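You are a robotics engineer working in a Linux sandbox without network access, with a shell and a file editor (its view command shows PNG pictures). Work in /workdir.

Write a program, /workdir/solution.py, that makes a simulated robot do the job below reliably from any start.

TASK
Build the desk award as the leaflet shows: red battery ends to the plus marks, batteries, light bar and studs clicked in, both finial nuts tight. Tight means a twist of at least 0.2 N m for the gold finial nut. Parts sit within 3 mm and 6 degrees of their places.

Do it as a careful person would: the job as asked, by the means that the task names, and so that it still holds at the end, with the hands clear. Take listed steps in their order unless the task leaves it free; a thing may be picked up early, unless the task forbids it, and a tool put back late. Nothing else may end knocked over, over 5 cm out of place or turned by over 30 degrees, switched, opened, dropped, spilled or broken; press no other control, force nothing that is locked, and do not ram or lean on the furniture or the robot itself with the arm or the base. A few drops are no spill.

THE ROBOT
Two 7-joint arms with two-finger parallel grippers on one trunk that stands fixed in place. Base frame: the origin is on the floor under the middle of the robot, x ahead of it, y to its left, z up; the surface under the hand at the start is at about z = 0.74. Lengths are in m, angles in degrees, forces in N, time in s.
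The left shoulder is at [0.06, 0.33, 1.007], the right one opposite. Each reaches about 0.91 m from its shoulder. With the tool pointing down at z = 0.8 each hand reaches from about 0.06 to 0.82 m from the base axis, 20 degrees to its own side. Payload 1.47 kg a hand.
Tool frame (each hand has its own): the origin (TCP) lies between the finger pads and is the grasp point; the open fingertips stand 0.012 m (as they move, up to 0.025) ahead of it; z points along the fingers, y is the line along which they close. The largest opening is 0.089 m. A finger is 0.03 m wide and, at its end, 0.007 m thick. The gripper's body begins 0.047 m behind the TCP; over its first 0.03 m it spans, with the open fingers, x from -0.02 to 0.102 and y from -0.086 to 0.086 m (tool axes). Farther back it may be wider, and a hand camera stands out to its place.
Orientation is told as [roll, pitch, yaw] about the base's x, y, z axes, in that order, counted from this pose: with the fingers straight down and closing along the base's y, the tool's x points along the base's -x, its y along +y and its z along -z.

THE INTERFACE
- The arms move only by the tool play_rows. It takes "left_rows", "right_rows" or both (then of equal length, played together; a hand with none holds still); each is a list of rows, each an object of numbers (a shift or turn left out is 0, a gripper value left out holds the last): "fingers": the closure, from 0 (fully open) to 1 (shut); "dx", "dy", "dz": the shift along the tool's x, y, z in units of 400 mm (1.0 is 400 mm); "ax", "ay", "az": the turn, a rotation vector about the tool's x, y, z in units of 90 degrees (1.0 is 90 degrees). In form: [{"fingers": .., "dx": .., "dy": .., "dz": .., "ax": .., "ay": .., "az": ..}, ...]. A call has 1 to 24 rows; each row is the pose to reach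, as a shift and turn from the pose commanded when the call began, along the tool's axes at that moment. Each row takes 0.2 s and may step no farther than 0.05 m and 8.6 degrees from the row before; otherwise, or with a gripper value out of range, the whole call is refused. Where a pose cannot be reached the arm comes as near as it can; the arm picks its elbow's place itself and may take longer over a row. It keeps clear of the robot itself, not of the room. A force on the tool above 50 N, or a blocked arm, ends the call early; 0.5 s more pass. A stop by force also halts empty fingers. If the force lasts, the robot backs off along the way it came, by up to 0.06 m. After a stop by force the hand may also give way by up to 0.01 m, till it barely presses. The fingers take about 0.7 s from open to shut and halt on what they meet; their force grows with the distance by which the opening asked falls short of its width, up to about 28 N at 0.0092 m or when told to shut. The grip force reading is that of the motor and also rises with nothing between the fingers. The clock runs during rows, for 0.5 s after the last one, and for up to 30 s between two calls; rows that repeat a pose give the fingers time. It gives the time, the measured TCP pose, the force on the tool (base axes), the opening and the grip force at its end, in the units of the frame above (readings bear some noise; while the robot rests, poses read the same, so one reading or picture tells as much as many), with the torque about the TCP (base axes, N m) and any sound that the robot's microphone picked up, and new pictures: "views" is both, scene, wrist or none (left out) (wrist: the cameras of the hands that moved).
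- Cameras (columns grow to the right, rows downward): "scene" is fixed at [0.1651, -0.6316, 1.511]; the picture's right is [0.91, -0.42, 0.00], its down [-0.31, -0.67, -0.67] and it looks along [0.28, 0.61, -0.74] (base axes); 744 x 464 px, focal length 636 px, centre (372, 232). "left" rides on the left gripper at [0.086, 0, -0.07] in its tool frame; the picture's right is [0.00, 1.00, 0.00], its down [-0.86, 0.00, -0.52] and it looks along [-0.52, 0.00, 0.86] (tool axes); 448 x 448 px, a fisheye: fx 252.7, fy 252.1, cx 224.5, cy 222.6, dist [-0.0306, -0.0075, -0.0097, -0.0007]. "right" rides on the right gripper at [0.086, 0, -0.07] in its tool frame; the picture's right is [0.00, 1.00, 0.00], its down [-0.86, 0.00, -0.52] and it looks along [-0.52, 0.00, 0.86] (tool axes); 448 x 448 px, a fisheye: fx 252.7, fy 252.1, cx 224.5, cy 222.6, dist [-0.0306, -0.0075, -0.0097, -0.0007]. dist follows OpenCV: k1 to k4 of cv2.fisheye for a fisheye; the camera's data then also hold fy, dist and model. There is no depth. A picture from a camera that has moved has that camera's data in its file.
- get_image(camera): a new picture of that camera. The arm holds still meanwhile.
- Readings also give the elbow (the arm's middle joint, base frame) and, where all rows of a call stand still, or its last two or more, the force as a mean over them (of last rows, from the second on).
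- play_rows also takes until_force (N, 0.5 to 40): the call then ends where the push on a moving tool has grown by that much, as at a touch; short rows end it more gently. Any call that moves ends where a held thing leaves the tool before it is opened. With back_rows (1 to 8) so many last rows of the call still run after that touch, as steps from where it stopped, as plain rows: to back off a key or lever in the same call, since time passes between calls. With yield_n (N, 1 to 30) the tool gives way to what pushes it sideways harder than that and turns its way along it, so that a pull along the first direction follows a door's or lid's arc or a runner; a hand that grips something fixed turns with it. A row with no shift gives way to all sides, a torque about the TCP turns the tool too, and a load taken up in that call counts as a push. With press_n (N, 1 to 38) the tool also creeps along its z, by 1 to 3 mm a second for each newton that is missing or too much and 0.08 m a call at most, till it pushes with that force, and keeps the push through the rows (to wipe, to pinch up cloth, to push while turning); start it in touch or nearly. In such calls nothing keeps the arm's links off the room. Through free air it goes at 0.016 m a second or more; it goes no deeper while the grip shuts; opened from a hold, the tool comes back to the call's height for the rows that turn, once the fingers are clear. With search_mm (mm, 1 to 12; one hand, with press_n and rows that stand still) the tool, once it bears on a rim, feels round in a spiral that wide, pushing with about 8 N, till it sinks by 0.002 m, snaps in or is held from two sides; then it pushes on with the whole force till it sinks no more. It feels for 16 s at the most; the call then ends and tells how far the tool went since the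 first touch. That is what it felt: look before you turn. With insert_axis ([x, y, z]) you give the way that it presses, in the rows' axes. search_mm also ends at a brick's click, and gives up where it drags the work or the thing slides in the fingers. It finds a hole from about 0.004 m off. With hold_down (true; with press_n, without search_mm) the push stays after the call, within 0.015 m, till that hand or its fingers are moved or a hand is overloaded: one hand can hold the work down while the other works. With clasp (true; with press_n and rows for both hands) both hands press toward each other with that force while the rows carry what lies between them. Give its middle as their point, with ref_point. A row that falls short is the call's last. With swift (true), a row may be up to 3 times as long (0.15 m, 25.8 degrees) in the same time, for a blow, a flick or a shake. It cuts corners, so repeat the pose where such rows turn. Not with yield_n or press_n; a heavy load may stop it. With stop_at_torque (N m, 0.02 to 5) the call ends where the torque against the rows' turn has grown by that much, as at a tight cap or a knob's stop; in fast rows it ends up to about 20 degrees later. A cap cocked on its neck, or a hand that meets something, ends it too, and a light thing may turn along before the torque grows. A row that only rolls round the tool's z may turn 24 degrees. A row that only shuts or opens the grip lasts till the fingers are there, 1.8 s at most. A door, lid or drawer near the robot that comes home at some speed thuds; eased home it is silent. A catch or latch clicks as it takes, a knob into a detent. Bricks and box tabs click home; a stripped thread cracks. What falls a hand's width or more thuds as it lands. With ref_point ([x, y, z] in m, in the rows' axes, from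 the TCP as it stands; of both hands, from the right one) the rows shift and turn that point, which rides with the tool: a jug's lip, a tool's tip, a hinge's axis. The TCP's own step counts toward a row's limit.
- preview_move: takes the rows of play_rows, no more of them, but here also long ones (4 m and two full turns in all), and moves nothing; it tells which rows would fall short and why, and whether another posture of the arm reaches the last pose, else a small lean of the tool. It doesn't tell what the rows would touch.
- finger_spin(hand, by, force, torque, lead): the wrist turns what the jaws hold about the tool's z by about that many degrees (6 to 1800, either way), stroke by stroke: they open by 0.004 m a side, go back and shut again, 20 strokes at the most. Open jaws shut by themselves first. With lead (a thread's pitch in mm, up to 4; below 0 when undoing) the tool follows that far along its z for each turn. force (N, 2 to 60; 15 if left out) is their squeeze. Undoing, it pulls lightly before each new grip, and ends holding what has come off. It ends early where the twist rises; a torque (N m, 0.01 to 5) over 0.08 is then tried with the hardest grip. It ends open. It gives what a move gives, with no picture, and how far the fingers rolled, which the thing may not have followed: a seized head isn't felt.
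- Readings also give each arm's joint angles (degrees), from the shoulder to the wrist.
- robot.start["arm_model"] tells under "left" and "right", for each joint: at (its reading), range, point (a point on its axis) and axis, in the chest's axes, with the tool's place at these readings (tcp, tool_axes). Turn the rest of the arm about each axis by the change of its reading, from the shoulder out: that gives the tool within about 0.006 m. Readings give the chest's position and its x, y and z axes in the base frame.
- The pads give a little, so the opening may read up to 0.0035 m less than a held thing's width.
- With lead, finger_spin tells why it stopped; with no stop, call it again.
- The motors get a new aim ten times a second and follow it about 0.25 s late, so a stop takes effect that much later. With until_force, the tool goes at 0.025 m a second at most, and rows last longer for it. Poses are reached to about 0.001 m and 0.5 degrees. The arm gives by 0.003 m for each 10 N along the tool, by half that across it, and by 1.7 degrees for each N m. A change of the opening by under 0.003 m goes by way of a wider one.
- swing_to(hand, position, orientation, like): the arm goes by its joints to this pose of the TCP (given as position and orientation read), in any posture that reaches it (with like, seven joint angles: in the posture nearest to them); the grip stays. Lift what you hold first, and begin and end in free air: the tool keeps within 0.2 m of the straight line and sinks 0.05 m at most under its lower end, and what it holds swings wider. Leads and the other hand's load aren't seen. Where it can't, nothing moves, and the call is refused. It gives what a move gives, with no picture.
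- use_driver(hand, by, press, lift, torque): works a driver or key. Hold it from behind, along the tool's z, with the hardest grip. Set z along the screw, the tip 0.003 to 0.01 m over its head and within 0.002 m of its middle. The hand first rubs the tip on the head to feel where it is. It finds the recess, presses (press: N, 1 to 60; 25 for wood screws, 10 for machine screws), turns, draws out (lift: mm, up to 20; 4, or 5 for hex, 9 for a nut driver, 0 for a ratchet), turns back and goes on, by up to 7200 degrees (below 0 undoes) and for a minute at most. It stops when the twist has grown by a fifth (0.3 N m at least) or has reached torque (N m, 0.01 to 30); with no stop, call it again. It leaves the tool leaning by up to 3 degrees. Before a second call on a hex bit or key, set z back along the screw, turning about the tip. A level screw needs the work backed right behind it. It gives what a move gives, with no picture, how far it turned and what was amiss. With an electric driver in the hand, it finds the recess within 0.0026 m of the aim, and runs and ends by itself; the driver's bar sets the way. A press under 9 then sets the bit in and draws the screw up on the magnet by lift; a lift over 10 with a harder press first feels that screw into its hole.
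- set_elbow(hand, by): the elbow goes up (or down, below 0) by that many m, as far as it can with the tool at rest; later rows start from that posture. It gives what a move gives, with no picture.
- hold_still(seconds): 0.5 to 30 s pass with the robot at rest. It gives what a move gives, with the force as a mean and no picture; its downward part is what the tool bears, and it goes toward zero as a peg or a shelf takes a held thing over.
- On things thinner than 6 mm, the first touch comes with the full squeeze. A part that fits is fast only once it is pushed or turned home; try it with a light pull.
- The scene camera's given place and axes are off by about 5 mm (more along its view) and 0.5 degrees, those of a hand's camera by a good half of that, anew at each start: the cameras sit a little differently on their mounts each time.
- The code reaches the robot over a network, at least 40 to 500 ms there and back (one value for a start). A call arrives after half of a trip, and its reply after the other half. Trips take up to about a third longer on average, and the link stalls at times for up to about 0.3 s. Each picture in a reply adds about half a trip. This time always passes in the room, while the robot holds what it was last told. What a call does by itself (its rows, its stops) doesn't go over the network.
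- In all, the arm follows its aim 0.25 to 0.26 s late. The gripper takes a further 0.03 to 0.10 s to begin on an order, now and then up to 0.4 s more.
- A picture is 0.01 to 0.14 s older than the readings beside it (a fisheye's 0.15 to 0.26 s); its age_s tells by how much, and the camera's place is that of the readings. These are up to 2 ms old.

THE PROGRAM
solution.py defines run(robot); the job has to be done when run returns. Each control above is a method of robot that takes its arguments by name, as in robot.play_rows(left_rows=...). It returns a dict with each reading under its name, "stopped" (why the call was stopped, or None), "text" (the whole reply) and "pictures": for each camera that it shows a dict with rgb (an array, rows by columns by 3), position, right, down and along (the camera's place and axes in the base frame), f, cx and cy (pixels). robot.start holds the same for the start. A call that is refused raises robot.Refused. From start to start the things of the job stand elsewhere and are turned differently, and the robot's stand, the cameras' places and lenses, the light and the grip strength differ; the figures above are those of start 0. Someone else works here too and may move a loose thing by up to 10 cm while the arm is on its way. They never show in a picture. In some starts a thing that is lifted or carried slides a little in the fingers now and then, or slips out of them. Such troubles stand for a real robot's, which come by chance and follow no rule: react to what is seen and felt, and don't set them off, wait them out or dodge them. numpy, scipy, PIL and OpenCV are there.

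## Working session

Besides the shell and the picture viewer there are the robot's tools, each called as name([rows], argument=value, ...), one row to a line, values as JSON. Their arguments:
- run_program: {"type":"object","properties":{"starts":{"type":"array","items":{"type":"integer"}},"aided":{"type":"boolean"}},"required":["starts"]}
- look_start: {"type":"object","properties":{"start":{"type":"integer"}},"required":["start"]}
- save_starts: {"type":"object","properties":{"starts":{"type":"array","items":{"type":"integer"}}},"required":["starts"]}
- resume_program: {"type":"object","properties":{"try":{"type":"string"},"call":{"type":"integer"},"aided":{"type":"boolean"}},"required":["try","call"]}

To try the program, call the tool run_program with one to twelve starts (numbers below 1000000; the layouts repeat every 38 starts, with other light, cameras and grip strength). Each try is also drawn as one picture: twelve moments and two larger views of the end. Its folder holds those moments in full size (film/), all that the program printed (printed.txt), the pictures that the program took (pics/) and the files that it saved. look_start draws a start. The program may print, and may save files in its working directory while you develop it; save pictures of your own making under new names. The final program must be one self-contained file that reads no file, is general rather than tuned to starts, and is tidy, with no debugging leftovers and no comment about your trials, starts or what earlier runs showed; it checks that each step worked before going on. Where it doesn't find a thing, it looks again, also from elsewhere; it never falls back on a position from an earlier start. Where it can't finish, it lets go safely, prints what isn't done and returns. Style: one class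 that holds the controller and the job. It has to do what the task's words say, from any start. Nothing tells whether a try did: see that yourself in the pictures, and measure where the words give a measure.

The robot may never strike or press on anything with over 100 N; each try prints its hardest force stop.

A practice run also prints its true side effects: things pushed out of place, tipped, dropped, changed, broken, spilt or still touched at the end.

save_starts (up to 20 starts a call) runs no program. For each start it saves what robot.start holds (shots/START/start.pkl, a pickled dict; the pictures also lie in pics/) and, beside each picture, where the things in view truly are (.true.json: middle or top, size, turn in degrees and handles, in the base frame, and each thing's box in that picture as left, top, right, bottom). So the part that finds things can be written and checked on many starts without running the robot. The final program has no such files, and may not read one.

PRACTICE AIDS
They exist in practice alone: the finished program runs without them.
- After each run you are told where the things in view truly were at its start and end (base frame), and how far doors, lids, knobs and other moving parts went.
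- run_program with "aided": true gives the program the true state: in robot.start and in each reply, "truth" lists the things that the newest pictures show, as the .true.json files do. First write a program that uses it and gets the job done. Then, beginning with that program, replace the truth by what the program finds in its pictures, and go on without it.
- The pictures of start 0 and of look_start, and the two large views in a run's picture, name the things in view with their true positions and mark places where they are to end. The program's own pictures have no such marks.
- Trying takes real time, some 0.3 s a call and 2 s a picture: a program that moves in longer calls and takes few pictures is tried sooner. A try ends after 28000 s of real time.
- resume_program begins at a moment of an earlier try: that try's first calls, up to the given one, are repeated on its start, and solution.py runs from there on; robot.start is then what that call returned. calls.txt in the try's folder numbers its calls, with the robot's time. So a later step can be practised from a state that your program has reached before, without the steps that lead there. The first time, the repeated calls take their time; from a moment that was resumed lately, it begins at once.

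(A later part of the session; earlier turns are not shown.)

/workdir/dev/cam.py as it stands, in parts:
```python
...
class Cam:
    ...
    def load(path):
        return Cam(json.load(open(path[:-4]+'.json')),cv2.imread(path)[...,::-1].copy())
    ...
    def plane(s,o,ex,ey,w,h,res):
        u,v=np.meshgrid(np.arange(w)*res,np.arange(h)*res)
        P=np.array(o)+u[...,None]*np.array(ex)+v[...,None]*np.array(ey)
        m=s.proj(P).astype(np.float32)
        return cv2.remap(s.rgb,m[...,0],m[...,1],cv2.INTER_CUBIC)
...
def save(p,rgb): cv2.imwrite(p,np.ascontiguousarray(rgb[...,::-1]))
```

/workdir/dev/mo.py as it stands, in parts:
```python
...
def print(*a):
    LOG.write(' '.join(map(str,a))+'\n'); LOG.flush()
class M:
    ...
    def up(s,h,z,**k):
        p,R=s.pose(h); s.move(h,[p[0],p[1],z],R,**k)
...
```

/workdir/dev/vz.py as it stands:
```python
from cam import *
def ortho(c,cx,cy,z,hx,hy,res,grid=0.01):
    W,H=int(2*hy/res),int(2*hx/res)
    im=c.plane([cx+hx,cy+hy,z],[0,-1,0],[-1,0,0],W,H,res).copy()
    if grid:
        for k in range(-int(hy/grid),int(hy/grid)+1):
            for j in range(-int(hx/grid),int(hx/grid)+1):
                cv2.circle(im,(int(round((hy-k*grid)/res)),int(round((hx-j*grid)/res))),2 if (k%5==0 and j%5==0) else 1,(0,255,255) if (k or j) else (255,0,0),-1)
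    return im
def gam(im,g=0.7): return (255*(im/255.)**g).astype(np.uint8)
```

View /workdir/runs/008_start31/film.png

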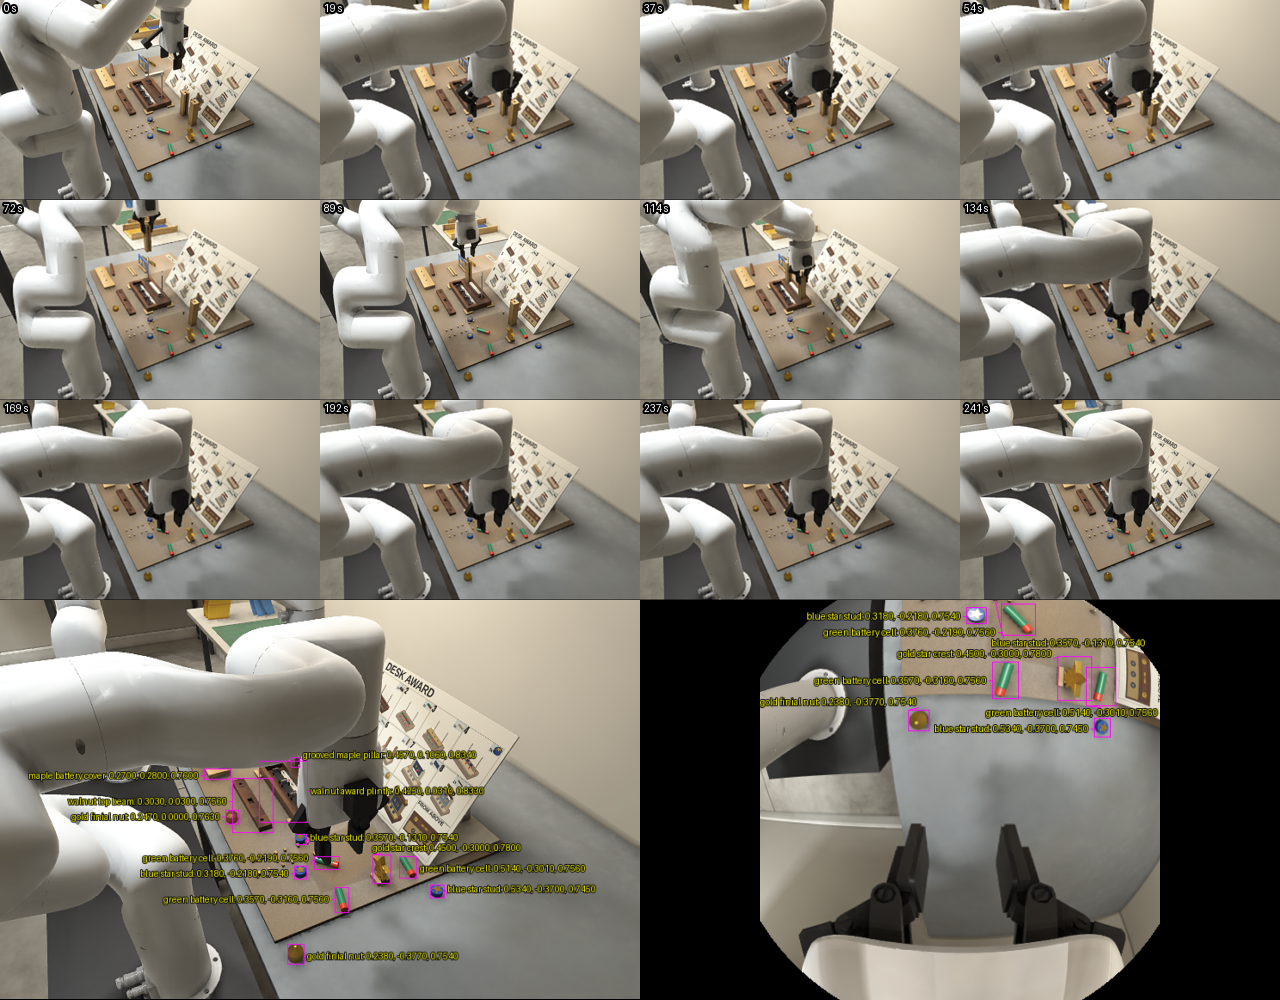

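View /workdir/runs/008_start107/film.png

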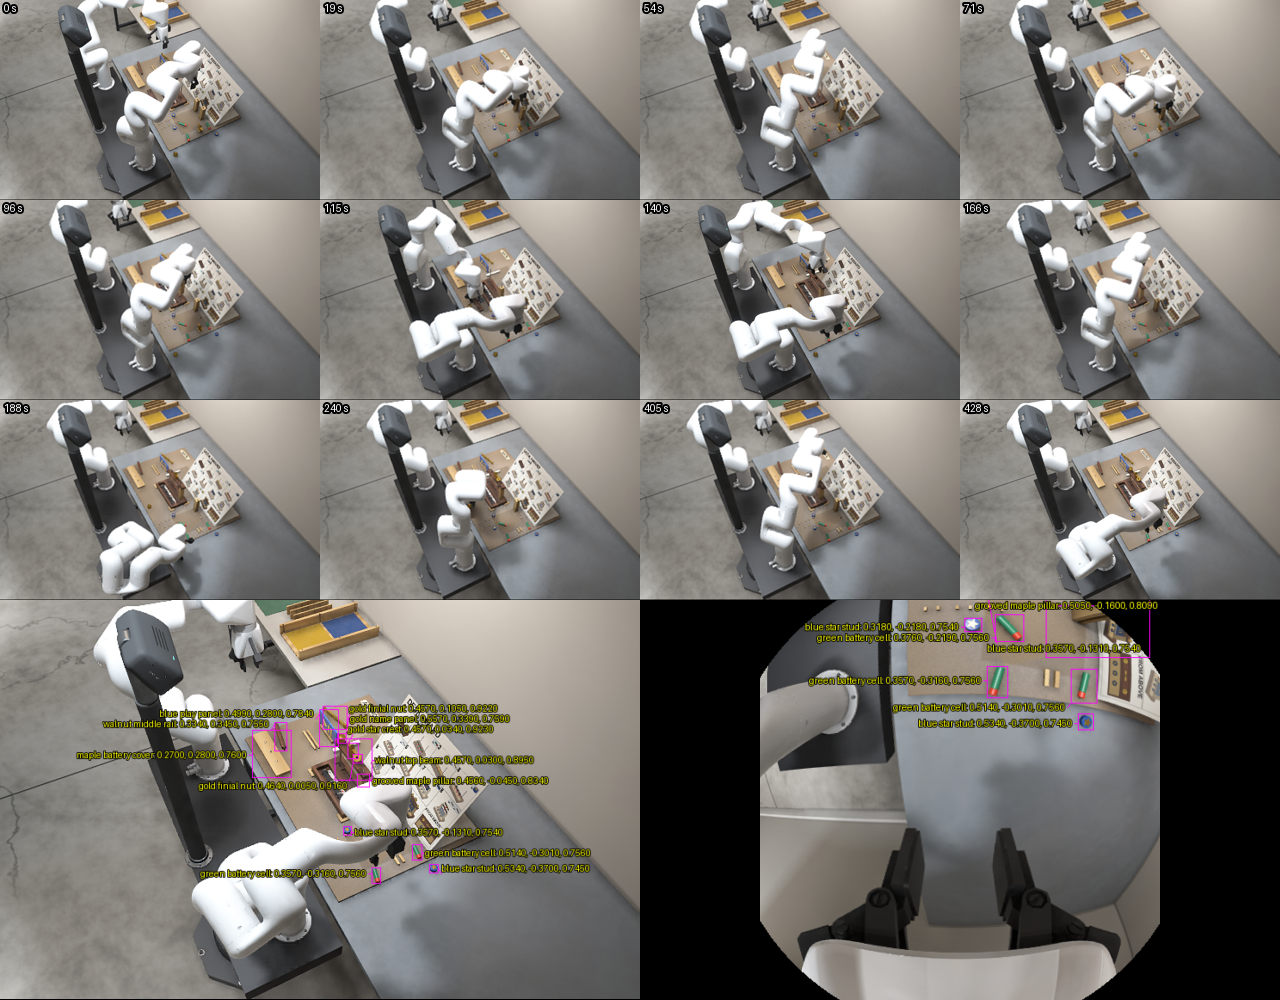

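```bash
cd /workdir
df -h /workdir | tail -1; cd dev; python - <<'E'
from vz import *
import pickle
d='../runs/004_start0/pics/'
o=[]
def pl(f,org,ex,ey,w,h,res=.0002):
    c=Cam.load(d+f); im=c.plane(org,ex,ey,int(w/res),int(h/res),res).copy(); im=gam(im)
    for k in range(0,im.shape[1],50): im[:6,k]=(0,255,255)
    for k in range(0,im.shape[0],50): im[k,:6]=(0,255,255)
    return im
a=pl('066_right.png',[.495,-.16,.82],[0,-1,0],[0,0,-1],.08,.08)
b=pl('082_left.png',[.545,.46,.825],[0,-1,0],[0,0,-1],.16,.08)
c=pl('034_right.png',[.595,-.09,.869],[0,-1,0],[-1,0,0],.08,.08)
e=pl('086_left.png',[.44,.445,.762],[0,-1,0],[-1,0,0],.16,.08)
f=pl('070_right.png',[.34,-.186,.76],[0,-1,0],[-1,0,0],.08,.08)
g=pl('073_right.png',[.48,-.008,.81],[0,-1,0],[0,0,-1],.08,.08)
save('../tmp/a.png',np.vstack([np.hstack([a,b,c]),np.hstack([e,f,g])]))
c=Cam.load(d+'030_right.png'); save('../tmp/b.png',cv2.resize(gam(c.rgb[::-1,::-1][270:360,160:330]),None,fx=5,fy=5,interpolation=cv2.INTER_CUBIC))
A=pickle.load(open('../tmp/allt.pkl','rb'))
from collections import Counter
B={}
for s in A:
    p=[t for t in A[s] if 'pillar' in t['name']]; p=max(p,key=lambda t:t['centre'][1])['centre']; B[s]=(round(p[0]-.0796,3),round(p[1]+.1909,3))
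print(sorted(Counter(B.values()).items()))
print(sorted((round(min(np.hypot(t['centre'][0]-.06,abs(t['centre'][1])-.33) for t in A[s]),3)) for s in A)[:12])
E
grep -o '"name": "blue star stud"[^}]*' ../runs/007_start31/pics/*.json 2>/dev/null | tail -3
```

```text
/dev/vda        252G  1.6G   80G   2% /
[((0.425, -0.069), 1), ((0.425, -0.019), 4), ((0.425, 0.031), 1), ((0.425, 0.081), 5), ((0.425, 0.131), 2), ((0.475, -0.069), 1), ((0.475, -0.019), 1), ((0.475, 0.031), 2), ((0.475, 0.081), 2), ((0.475, 0.131), 2), ((0.525, -0.069), 3), ((0.525, -0.019), 4), ((0.525, 0.081), 1), ((0.525, 0.131), 1), ((0.575, -0.019), 2), ((0.575, 0.031), 5), ((0.575, 0.131), 1)]
[np.float64(0.142), np.float64(0.161), np.float64(0.168), np.float64(0.179), np.float64(0.184), np.float64(0.186), np.float64(0.188), np.float64(0.192), np.float64(0.2), np.float64(0.201), np.float64(0.206), np.float64(0.21)]
```

View /workdir/tmp/a.png

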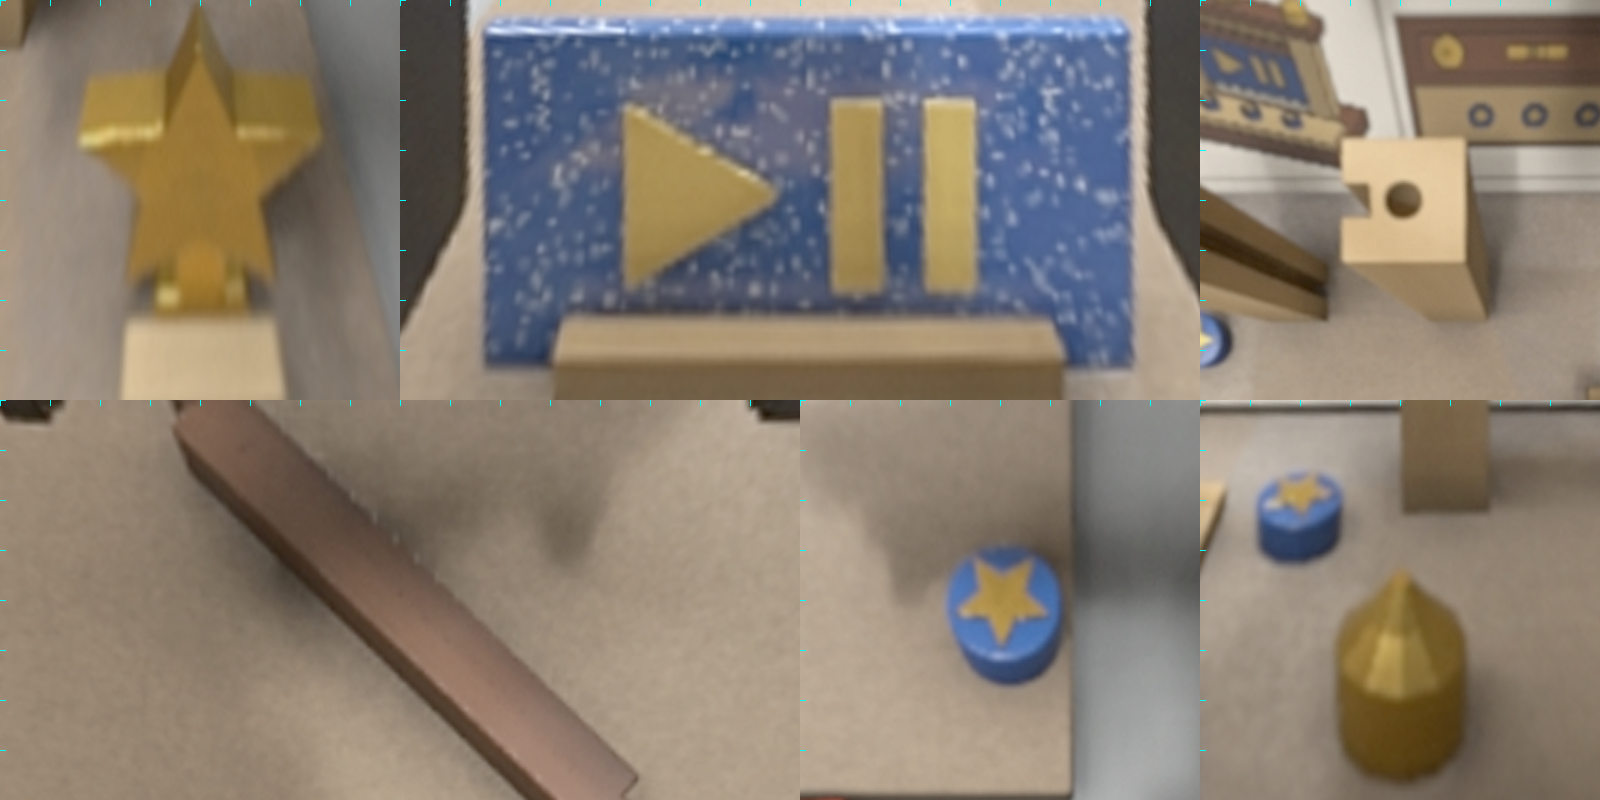

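View /workdir/tmp/b.png

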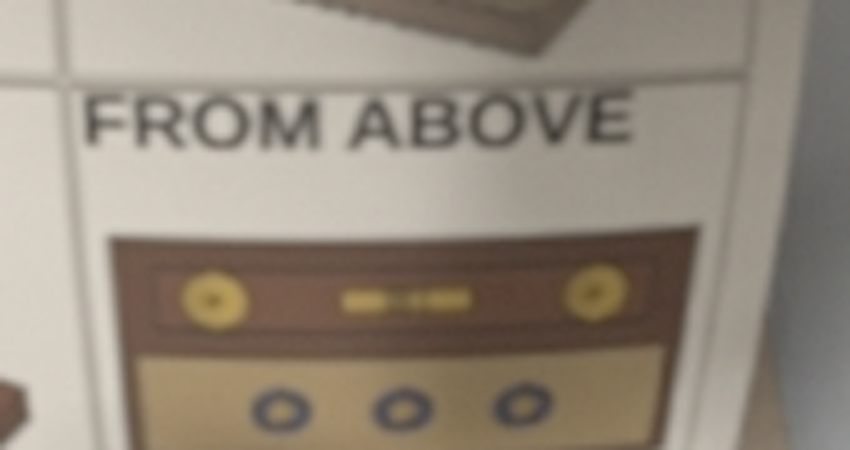

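```bash
cd /workdir; grep -v '>>' runs/007_start31/log.txt | cut -c1-110 | sed -n '8,50p' | grep -E 'seat|down|press|grip' | cut -c1-100; python - <<'E'
import pickle
A=pickle.load(open('tmp/allt.pkl','rb'))
for n in ('name','beam','cover','rail'):
    print(n,[(s,int(t['yaw']),t['tilt']) if t['tilt'] else int(t['yaw']) for s in A for t in A[s] if n in t['name']])
print([(t['centre'],t['yaw']) for t in A[0] if 'stud' in t['name']])
print(sorted(set(tuple(t['foot_top_z']) for s in A for t in A[s] if 'stud' in t['name'])))
E
```

```text
* 17 press20 {} r t 27.1 p 399.6 30.6 789.5 [0.3, 0.3, -89.6] F [-7.4, -7.9, 19.8] T [-0.16, 0.16, 0
* 18 grip r t 29.4 p 399.5 30.4 789.7 [0.2, 0.2, -89.6] F [0.1, 0.1, 0.2] T [-0.01, 0.0, 0.02] w 0.0
* 28 grip r t 42.4 p 516.5 -304.4 779.7 [0.9, -0.8, -100.4] F [-0.3, 0.0, 0.2] T [0.0, 0.0, -0.02] w
seat [0.39716065 0.0879     0.79130598]
* 34 down5 r t 51.6 p 397.3 88.0 804.1 [6.3, -0.3, -89.9] F [0.9, -1.0, 0.7] T [-0.03, 0.01, 0.02] w
* 35 press10 {} r t 53.4 p 398.5 89.2 803.7 [6.5, 0.3, -89.8] F [-1.7, -1.6, 10.1] T [0.14, -0.01, 0
* 36 press20 {} r t 55.2 p 398.8 89.9 799.7 [6.8, 0.5, -90.3] F [-3.1, -4.0, 18.5] T [0.0, 0.05, -0.
* 37 grip r t 57.4 p 398.6 89.8 799.9 [6.8, 0.5, -90.3] F [-0.2, 0.7, 0.8] T [-0.02, -0.01, 0.0] w 0
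* 47 grip r t 72.9 p 357.5 -316.7 777.7 [-0.1, 0.1, -105.4] F [-0.6, -0.3, -0.8] T [-0.01, 0.0, -0.0
seat [ 0.39716065 -0.0261      0.79130598]
* 55 down5 r t 85.6 p 397.4 -26.9 795.4 [5.8, -0.1, -90.0] F [-0.6, -0.2, -1.2] T [0.02, 0.04, 0.05]
* 56 press10 {} r t 87.3 p 397.6 -26.7 791.3 [5.9, -0.2, -90.0] F [-3.9, -2.1, 9.0] T [-0.15, 0.05, 
* 57 press20 {} r t 89.1 p 398.1 -26.1 789.1 [5.9, 0.0, -90.0] F [-7.9, -6.8, 21.0] T [-0.16, 0.11, 
* 58 grip r t 91.3 p 398.0 -26.2 789.4 [5.8, -0.1, -90.0] F [-0.1, 0.6, -0.5] T [-0.03, 0.03, 0.02] 
* 69 grip l t 107.2 p 269.3 279.7 777.6 [-0.1, 0.1, 90.3] F [-1.1, 1.1, 3.5] T [0.11, 0.05, 0.12] w 
seat [0.3994     0.0309     0.80208782]
* 77 down5 l t 119.8 p 399.9 31.3 807.9 [-0.1, -0.6, 89.7] F [1.0, -0.5, 0.9] T [-0.02, -0.01, 0.0] 
* 78 press10 {} l t 121.6 p 400.4 31.2 807.7 [-0.1, -0.3, 89.6] F [-0.4, 1.4, 7.7] T [0.17, -0.03, -
* 79 grip l t 123.8 p 400.4 31.2 807.7 [-0.2, -0.2, 89.6] F [0.8, 0.3, 0.4] T [-0.01, 0.01, 0.0] w 0
* 90 grip r t 141.0 p 358.1 -130.3 781.5 [0.0, 0.5, 179.6] F [-0.5, -1.8, 3.3] T [-0.04, -0.02, 0.03
seat [0.3994     0.0309     0.82038102]
* 96 down5 r t 150.4 p 399.8 30.8 826.6 [-0.2, 0.2, -179.9] F [1.2, -0.2, -0.3] T [0.11, -0.05, 0.01
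* 97 press10 {} r t 152.1 p 400.0 31.5 823.5 [0.1, 0.1, -179.9] F [-3.3, -2.9, 10.5] T [-0.01, 0.04,
* 98 press20 {} r t 153.9 p 400.1 31.7 823.5 [0.3, 0.1, -179.9] F [-3.7, -6.8, 18.9] T [-0.18, 0.13,
* 99 grip r t 155.7 p 400.0 31.6 823.5 [0.3, 0.0, -179.9] F [-0.4, 0.9, -0.1] T [0.01, 0.01, 0.01] w
* 109 grip r t 168.6 p 318.6 -217.8 776.6 [0.2, -0.3, 179.7] F [0.2, -0.5, 0.3] T [0.03, -0.01, 0.0]
seat [0.3994     0.0809     0.81588102]
* 117 down5 r t 179.8 p 399.6 81.0 818.9 [-0.1, 0.2, -180.0] F [0.0, 0.8, 0.7] T [-0.05, -0.03, 0.0]
* 118 press10 {} r t 181.6 p 399.8 81.3 818.8 [0.0, 0.2, -180.0] F [-2.8, -4.0, 9.5] T [-0.11, 0.09,
* 119 press20 {} r t 183.4 p 400.6 81.3 816.0 [-0.1, 0.3, -179.9] F [-5.8, -6.2, 18.1] T [-0.22, 0.1
* 120 grip r t 185.6 p 400.4 81.1 816.0 [-0.1, 0.1, 180.0] F [-0.3, 1.2, 0.0] T [0.01, -0.01, -0.03]
* 129 grip r t 198.5 p 533.3 -370.1 766.7 [0.2, 0.4, -90.0] F [0.1, 1.5, -0.7] T [0.01, 0.01, -0.01]
seat [ 0.3994     -0.0191      0.81588102]
name [-90, -6, 117, 82, 120, -1, -90, -106, -12, 74, 67, -80, (12, -101, 106), 93, 96, 109, 127, -112, 106, -87, -174, -11, -117, -131, 84, -178, 11, -54, 93, -96, -77, -77, -177, -90, 17, 94, -21, 80]
beam [-90, -90, -90, -90, -90, -90, -90, -90, -90, -90, -90, -90, -90, 89, -90, -90, -90, -90, 79, -90, -90, -90, -90, -90, -90, -90, -90, -90, -90, -90, -90, -90, -90, -90, -90, -130, -88, -90]
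cover [89, (1, -99, 2), -90, -90, 92, -90, -94, -90, 83, -90, -90, -101, -90, -90, -90, (15, 89, 2), -90, -90, -90, -90, -90, (21, 93, 2), -90, -90, (24, -112, 3), -90, (26, 91, 3), -90, (28, 106, 3), -102, (30, -94, 3), -90, 86, 117, -90, -90, 87, -90]
rail [-134, -90, 25, -4, -129, 81, 78, -90, 75, -113, 86, 144, 109, -96, -78, -168, 92, -88, 27, 133, 69, -180, 24, (23, -84, 90), 178, 69, -171, 74, 89, -133, -148, -100, -90, -85, 110, 97, 17, -100]
[([0.301, -0.226, 0.754], -127.0), ([0.534, -0.019, 0.754], -111.0), ([0.522, -0.297, 0.745], 18.0)]
[(0.735, 0.768), (0.737, 0.764), (0.737, 0.766), (0.738, 0.761), (0.738, 0.763), (0.738, 0.764), (0.739, 0.762), (0.739, 0.764), (0.74, 0.751), (0.74, 0.761), (0.74, 0.762), (0.74, 0.763), (0.749, 0.76)]
```

```bash
mkdir -p /workdir/src && cd /workdir/src && cat > a_geom.py <<'E'
"""Builds the desk award with both arms, guided by the two hand cameras.

Lengths are in mm and angles in degrees; a pose is a 4 x 4 matrix in the robot's base frame.
"""

import math
from types import SimpleNamespace

import cv2
import numpy as np
from scipy.spatial import ConvexHull
from scipy.spatial.transform import Rotation

X, Y, Z = np.eye(3)


# ---------------------------------------------------------------- poses

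def frame(position=(0, 0, 0), turn=(0, 0, 0)):
    pose = np.eye(4)
    pose[:3, :3] = cv2.Rodrigues(np.radians(np.array(turn, float)))[0]
    pose[:3, 3] = position
    return pose


def turn_of(pose):
    return Rotation.from_matrix(pose[:3, :3]).as_rotvec(degrees=True)


def inverse(pose):
    back = np.eye(4)
    back[:3, :3] = pose[:3, :3].T
    back[:3, 3] = -pose[:3, 3] @ pose[:3, :3]
    return back


def carry(pose, points):
    """The points, given in the frame of one pose or of a stack of poses, in the outer frame."""
    points = np.asarray(points, float)
    shift = pose[..., None, :3, 3] if points.ndim > 1 else pose[..., :3, 3]
    return points @ np.swapaxes(pose[..., :3, :3], -1, -2) + shift


def moved(pose, shift):
    pose = pose.copy()
    pose[..., :3, 3] += shift
    return pose


def length(vectors):
    return np.sqrt(np.sum(np.square(vectors), axis=-1))


def unit(vectors):
    return vectors / (length(vectors)[..., None] + 1e-12)


def wrap(angle):
    return (angle + 180) % 360 - 180


def bearing(vector):
    return np.degrees(np.arctan2(vector[..., 1], vector[..., 0]))


def slant(vectors):
    """The angle between unit vectors and straight up."""
    return np.degrees(np.arccos(np.clip(vectors[..., 2], -1, 1)))


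def lean_of(up):
    """The shortest turn that takes straight up to this unit vector."""
    return unit(np.cross(Z, up) + 1e-9 * X) * slant(up)


def tool_pose(position, heading, lean=(0, 0, 0)):
    """A tool that points down with its camera toward the heading, and is then leaned."""
    return frame(position, lean) @ frame(turn=heading * Z) @ frame(turn=180 * X)


def heading_and_lean(tool):
    lean = lean_of(-tool[:3, 2])
    return float(bearing(frame(turn=-lean)[:3, :3] @ tool[:3, 0])), lean


# ---------------------------------------------------------------- shapes

GREEN, RED, BLUE, GOLD, MAPLE, WALNUT, WHITE, DARK, STEEL = range(9)


def convex(corners, colour=-1):
    corners = np.array(corners, float)
    hull = ConvexHull(corners)
    normals = hull.equations[:, :3]
    edges = [(*corners[np.delete(hull.simplices[i], k)], normals[i], normals[j])
             for i, beside in enumerate(hull.neighbors) for k, j in enumerate(beside)
             if j > i and normals[i] @ normals[j] < 0.9999]
    return SimpleNamespace(colour=colour, planes=np.unique(hull.equations.round(5), axis=0), edges=edges,
                           triangles=corners[hull.simplices], normals=normals)


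def prism(outline, span, colour=-1, axis=2):
    return convex([np.insert(np.array(point, float), axis, end) for point in outline for end in span], colour)


def box(xs, ys, zs, colour=-1):
    return prism([(x, y) for x in xs for y in ys], zs, colour)


def circle(radius, centre=(0, 0), sides=24):
    angles = np.radians(np.arange(sides) * 360 / sides)
    return np.stack([np.cos(angles), np.sin(angles)], 1) * radius + centre


def star(outer, inner, centre, span, colour, axis):
    tips, notches = circle(outer, sides=10)[:, ::-1], circle(inner, sides=10)[:, ::-1]
    return [prism(np.array([tips[k], notches[k - 1], notches[k + 1], -0.3 * notches[k]]) + centre, span, colour, axis)
            for k in range(0, 10, 2)]


def around(centre, size):
    return centre - size / 2, centre + size / 2


def material(solid, points):
    """The colour of the stuff at each point, or -1 for air."""
    found = np.full(points.shape[:-1], -1)
    for block in solid.blocks + solid.hollows:
        found[(points @ block.planes[:, :3].T + block.planes[:, 3]).max(-1) < 0] = block.colour
    return found


def shape(blocks, hollows=(), step=3.0):
    """A union of convex blocks less convex hollows, with points sampled on its faces and its edges."""
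    solid = SimpleNamespace(blocks=list(blocks), hollows=list(hollows))
    faces, edges = [], []
    for block in solid.blocks + solid.hollows:
        sign = 1 if block.colour >= 0 else -1
        for (a, b, c), normal in zip(block.triangles, block.normals):
            count = math.ceil(length(np.cross(b - a, c - a)) / step ** 2)
            u, v = (np.outer([0.754878, 0.569840], np.arange(count) + len(faces)) + 0.5) % 1
            u, v = np.where(u + v > 1, [1 - u, 1 - v], [u, v])
            faces += [[a + i * (b - a) + j * (c - a), sign * normal] for i, j in zip(u, v)]
        for a, b, one, other in block.edges:
            count = max(1, round(length(b - a) / step))
            edges += [[a + (b - a) * (k + 0.5) / count, unit(b - a), sign * one, sign * other] for k in range(count)]
    skin, normals = np.array(faces).transpose(1, 0, 2)
    colours = material(solid, skin - 0.05 * normals)
    bare = (colours >= 0) & (material(solid, skin + 0.05 * normals) < 0)
    solid.skin, solid.normals, solid.colours = skin[bare], normals[bare], colours[bare]

    points, tangents, one, other = np.array(edges).transpose(1, 0, 2)
    ring = circle(1, sides=24)[1::2]
    ring = ring[:, :1] * one[:, None] + ring[:, 1:] * np.cross(tangents, one)[:, None]
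    stuff = material(solid, points[:, None] + 0.3 * ring)
    air = (stuff < 0).sum(1)
    rounded = np.sum(one * other, 1) > 0.8
    two_coloured = stuff.max(1) != np.where(stuff < 0, 99, stuff).min(1)
    real = (air > 0) & (air < 12) & ((air != 6) | two_coloured | rounded)
    real[np.setdiff1d(np.arange(len(points)), np.unique(points.round(1), axis=0, return_index=True)[1])] = False
    solid.edge, solid.tangent, solid.rounded = points[real], tangents[real], rounded[real]
    solid.sides = np.stack([one, other], 1)[real]
    solid.outward = unit(np.sum(ring * (stuff < 0)[..., None], 1))[real]
    solid.cloud = np.vstack([solid.skin[::2], solid.edge])
    corners = np.vstack([block.triangles.reshape(-1, 3) for block in solid.blocks])
    solid.corners = corners[ConvexHull(corners).vertices]
    solid.bounds = np.stack([corners.min(0), corners.max(0)])
    return solid


# ---------------------------------------------------------------- the kit

def half_turns(*axes):
    return [frame()] + [frame(turn=180 * axis) for axis in axes]


def steps_about(axis, count):
    return [frame(turn=axis * 360 * k / count) for k in range(count)]


def pinch(axis, width, spots, bites, fitting=True):
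    """Grips across an axis of a part: the pads cover one of the spots, their tips a bite past it."""
    return SimpleNamespace(axis=np.array(axis, float), width=width, spots=spots, bites=bites, fitting=fitting)


def kit():
    """The parts, each about its middle with x along its length, z up and its front toward -y."""
    along = lambda z, *xs: [(x, 0, z) for x in xs]
    level = lambda angle: (math.cos(math.radians(angle)), math.sin(math.radians(angle)), 0)
    part = lambda solid, alike, pinches, **more: SimpleNamespace(
        **{'solid': solid, 'alike': alike, 'pinches': pinches, 'tilts': 60, 'rolls': (0,), 'clicks': 0, **more})
    return {
        'battery': part(
            shape([prism(circle(7), (-25, 13), GREEN, 0), prism(circle(7), (13, 25), RED, 0)], step=2.5),
            steps_about(X, 60), [pinch(Y, 14, along(0, 0), (4, 2.5)), pinch(Y, 14, along(0, -12, 12), (4, 2.5), False)],
            tilts=9, clicks=12),
        'cover': part(
            shape([box((-108, 108), (-28, 28), (-6.5, 5.5), MAPLE)]
                  + [box((-99, 99), around(y, 4), (-11.5, -6), MAPLE) for y in (-21, 21)]
                  + [prism(circle(2, (x, 0), 12), (5, 11.5), STEEL) for x in (-50, 0, 50)], step=6),
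            half_turns(Z), [pinch(Y, 56, along(0, 0, -25, 25), (4, 2)), pinch(Y, 56, along(0, -55, 55), (4,), False)]),
        'stud': part(
            shape([prism(circle(12), (-5.5, 4.5), BLUE)] + star(9.5, 4.3, (0, 0), (4, 5.5), GOLD, 2),
                  [prism(circle(2.5, sides=12), (-5.5, 2))], step=2),
            steps_about(Z, 5), [pinch(level(angle), 24, along(0, 0), (3.8, 2, -0.7)) for angle in range(0, 36, 9)],
            clicks=10),
        'light bar': part(
            shape([box((-54, 54), (-7.5, 7.5), (-8, 8), WHITE)]
                  + [box(around(x, 5), (-2.5, 2.5), (7, 8), GOLD) for x in range(-42, 43, 14)], step=4),
            half_turns(Z), [pinch(Y, 15, along(3, 18, 15, 21), (3,)), pinch(Y, 15, along(0, 0, -38, 38), (4,), False),
                            pinch(Z, 16, along(0, -38, 38), (4,), False)],
            tilts=9, rolls=(-6, 6), clicks=22),
        'pillar': part(
            shape([box((-13, 13), (-13, 13), (-60, 60), MAPLE)],
                  [box((7, 13), (-3.6, 3.6), (-60, 60)), prism(circle(3.7, sides=12), (-60, 60))], step=4),
            half_turns(X), [pinch(axis, 26, [(0, 0, 40)], (14, 22, 8)) for axis in (Y, X)]
            + [pinch(axis, 26, [(0, 0, -40), (0, 0, 0)], (8,), False) for axis in (Y, X)]),
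        'blue panel': part(
            shape([box((-67.5, 67.5), (-2, 4), (-35, 35), BLUE),
                   prism([(-38, -19), (-38, 19), (-6, 0)], (-4, -1), GOLD, 1)]
                  + [box(around(x, 10), (-4, -1), (-20, 20), GOLD) for x in (10, 29)], step=5),
            [frame()], [pinch(Y, 8, along(25, 0), (12, 6)), pinch(Z, 70, along(0, -45, 45), (3,), False)]),
        'rail': part(
            shape([box((-61, 61), (-8, 8), (-6.5, 6.5), WALNUT), box((-67.5, 67.5), (-3, 3), (-6.5, 6.5), WALNUT)], step=4),
            half_turns(Z, X, Y), [pinch(Y, 16, along(0, 0, -20, 20), (4, 1)), pinch(Y, 16, along(0, -44, 44), (4,), False),
                                  pinch(Z, 13, along(0, -44, 44), (5,), False)]),
        'name panel': part(
            shape([box((-67.5, 67.5), (-3, 3), (-10.5, 10.5), GOLD)], step=4),
            [frame()], [pinch(Y, 6, along(4, 0, -20, 20), (9, 3)), pinch(Y, 6, along(0, -48, 48), (7,), False),
                        pinch(Z, 21, along(0, -48, 48), (2,), False)]),
        'beam': part(
            shape([box((-98, 98), (-15, 15), (-7, 7), WALNUT)],
                  [box((-10, 10), (-5.7, 5.7), (-3, 7))] + [prism(circle(3.7, (x, 0), 12), (-7, 7)) for x in (-75, 75)], step=4),
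            half_turns(Z), [pinch(Y, 30, along(0, 0, -20, 20), (4.5, 2)), pinch(Y, 30, along(0, -60, 60), (4.5,), False),
                            pinch(Z, 14, along(0, -60, 60), (8,), False)]),
        'crest': part(
            shape(star(27, 12.5, (0, 4.5), (-5, 5), GOLD, 1)
                  + [box((-9, 9), (-5, 5), (-31.5, -17), GOLD), box((-5, 5), (-5, 5), (-18, 0), GOLD)], step=2.5),
            half_turns(Z), [pinch(Y, 10, along(8, 0), (8, 2)), pinch(X, 18, along(-28, 0), (3.5,), False)]),
        'nut': part(
            shape([convex([(*point, z) for radius, z in ((13.5, -14), (13.5, 1), (1, 14))
                           for point in circle(radius, sides=12)], GOLD)],
                  [prism(circle(3.5, sides=12), (-14, -2))], step=2),
            steps_about(Z, 36), [pinch(Y, 26.5, along(-6, 0), (5, 1.5))], tilts=1),
    }


def award_base():
    """The base and its two rods, about the middle of its top face."""
    return shape(
        [box((-60, 60), (-115, 115), (-30, 0), WALNUT), box(around(-8.6, 12.6), (-85, 85), (-18, -16.5), WHITE)]
        + [prism(circle(2.75, (31, y), 12), (-6, 137), STEEL) for y in (-75, 75)],
        [box(around(-26, 48), (-100, 100), (-16.5, 0)), box(around(31, 16.5), (-55.5, 55.5), (-6, 0))]
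        + [box(around(31, 28), around(y, 28), (-5, 0)) for y in (-75, 75)], step=6)


def tray_points():
    """Points on what is fixed to the mat round the base (stops, stands, pegs) and on the leaflet."""
    strips = [(around(x, 5), around(y + side, 8), 5) for x in (-68, -119, -169) for y in (-176, -214) for side in (0,)]
    blocks = [box(around(x + side, 5), around(y, 8), (-30, -25), MAPLE)
              for x in (-68, -119, -169) for side in (-10.5, 10.5) for y in (-176, -214)]
    blocks += [box(around(x + side, 8), around(y, span), (-30, -19.5), MAPLE)
               for x, y, span, gap in ((5, 250, 100, 7.5), (74, 250, 100, 8.5), (25, -330, 30, 9.5)) for side in (-gap, gap)]
    for sx in (-1, 1):
        for sy in (-1, 1):
            blocks += [box((61 * sx, 71 * sx), (96 * sy, 126 * sy), (-30, -20), MAPLE),
                       box((41 * sx, 71 * sx), (116 * sy, 126 * sy), (-30, -20), MAPLE)]
    fixed = np.vstack([shape([block], step=4).cloud for block in blocks])
    leaflet = [(127 + 0.5 * s, y, -30 + 0.866 * s) for s in np.arange(0, 301, 10) for y in np.arange(-343, 78, 10)]
    rim = [(x, y, -30) for x in np.arange(-210, 321, 6) for y in (-368, 368)] + [(-210, y, -30) for y in np.arange(-368, 369, 6)]
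    return np.vstack([fixed[fixed[:, 2] > -29], leaflet, rim])


# The leaflet's steps: the part, its place from the middle of the base's top face, its turn about the upright.
STEPS = (
    [('battery', (-26, y, -9.5), -90) for y in (0, 57, -57)]
    + [('cover', (-26, 0, 6.5), -90)]
    + [('stud', (-26, y, 17.5), -90) for y in (0, 50, -50)]
    + [('light bar', (31, 0, 2), -90), ('pillar', (31, 75, 55), -90), ('pillar', (31, -75, 55), 90),
       ('blue panel', (31, 0, 44.5), -90), ('rail', (31, 0, 86.5), -90), ('name panel', (31, 0, 103.5), -90),
       ('beam', (31, 0, 122), -90), ('crest', (31, 0, 150.5), -90)]
    + [('nut', (31, y, 143), -90) for y in (75, -75)])

BASE_TOP, MAT_TOP, TABLE_TOP = 779.0, 749.0, 740.0
MAT = ((-210, 320), (-368, 368))

# ---------------------------------------------------------------- the robot

HANDS = ('left', 'right')
SIDE = {'left': 1, 'right': -1}
SHOULDER = {hand: np.array([60.0, 330 * SIDE[hand], 1007]) for hand in HANDS}
WIDEST = 88.8


def tip_reach(opening):
    """How far the fingertips stand ahead of the TCP."""
    return math.sqrt(55 ** 2 - (opening / 2 - 9.0) ** 2) - 30.0


def hand_boxes(opening, shut=None):
    """Boxes (low and high corner, for y >= 0) round a hand whose fingers may close from opening to shut."""
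    shut = opening if shut is None else shut
    inner, outer, tip, back = shut / 2, opening / 2, tip_reach(shut), tip_reach(opening)
    swing = math.asin((outer - 9.0) / 55) + math.radians(25)
    return np.array([
        [(-15, inner, back - 9), (15, outer + 7, tip)],
        [(-15, inner, back - 36), (15, outer + 14, tip - 9)],
        [(-18, inner, back - 52), (18, outer + 24, tip - 32)],
        [(-18, inner, back - 70), (18, outer + 34, tip - 50)],
        [(-20, 20, -100), (20, 44 + 48 * math.sin(swing), -82 + 48 * math.cos(swing))],
        [(-24, -1, -80), (24, 42, -47)],
        [(-37, -1, -150), (37, 54, -70)],
        [(-56, -1, -123), (-30, 30, -82)],
        [(72, -1, -102), (112, 13, -64)],
        [(36, -1, -130), (80, 4, -85)],
        [(-55, -1, -330), (55, 55, -150)]], float)


def box_corners(boxes):
    picks = [(i, j, k) for i in (0, 1) for j in (0, 1) for k in (0, 1)]
    corners = np.concatenate([boxes[:, pick, (0, 1, 2)] for pick in picks])
    return np.vstack([corners, corners * (1, -1, 1)])


def gap(boxes, pose, points, mirrored=True):
    """How near the points come to boxes given in the frame of a pose; 30 mm stands for anything farther."""
    local = (points - pose[:3, 3]) @ pose[:3, :3]
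    if mirrored:
        local[:, 1] = np.abs(local[:, 1])
    local = local[((local > boxes[:, 0].min(0) - 30) & (local < boxes[:, 1].max(0) + 30)).all(1)].T
    apart = np.maximum(boxes[:, 0, :, None] - local, local - boxes[:, 1, :, None])
    return float(apart.max(1).min(initial=30))

E
cat > /workdir/dev/t_geom.py <<'E'
import time,sys
exec(open('/workdir/src/a_geom.py').read())
t=time.time(); K=kit(); b=award_base(); tp=tray_points(); print(time.time()-t,len(tp))
for n,k in list(K.items())+[('base',SimpleNamespace(solid=b))]: s=k.solid; print(n,len(s.skin),len(s.edge),int(s.rounded.sum()),len(s.cloud),s.bounds.round(1).tolist())
print([tip_reach(w) for w in (0,14,56,89)])
E
python /workdir/dev/t_geom.py
```

```text
0.4492642879486084 3830
battery 887 552 480 996 [[-25.0, -7.0, -7.0], [25.0, 7.0, 7.0]]
cover 2040 404 36 1424 [[-108.0, -28.0, -11.5], [108.0, 28.0, 11.5]]
stud 980 328 168 818 [[-12.0, -12.0, -5.5], [12.0, 12.0, 5.5]]
light bar 927 168 0 632 [[-54.0, -7.5, -8.0], [54.0, 7.5, 8.0]]
pillar 2251 680 360 1806 [[-13.0, -13.0, -60.0], [13.0, 13.0, 60.0]]
blue panel 1774 241 0 1128 [[-67.5, -4.0, -35.0], [67.5, 4.0, 35.0]]
rail 1187 176 0 770 [[-67.5, -8.0, -6.5], [67.5, 8.0, 6.5]]
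name panel 947 164 0 638 [[-67.5, -3.0, -10.5], [67.5, 3.0, 10.5]]
beam 2430 428 96 1643 [[-98.0, -15.0, -7.0], [98.0, 15.0, 7.0]]
crest 1792 242 0 1138 [[-25.7, -5.0, -31.5], [25.7, 5.0, 31.5]]
nut 1488 384 276 1128 [[-13.5, -13.5, -14.0], [13.5, 13.5, 14.0]]
base 5262 1240 552 3871 [[-60.0, -115.0, -30.0], [60.0, 115.0, 137.0]]
[24.258639865002145, 24.963624334645182, 21.61395160225576, 12.008927622589937]
```

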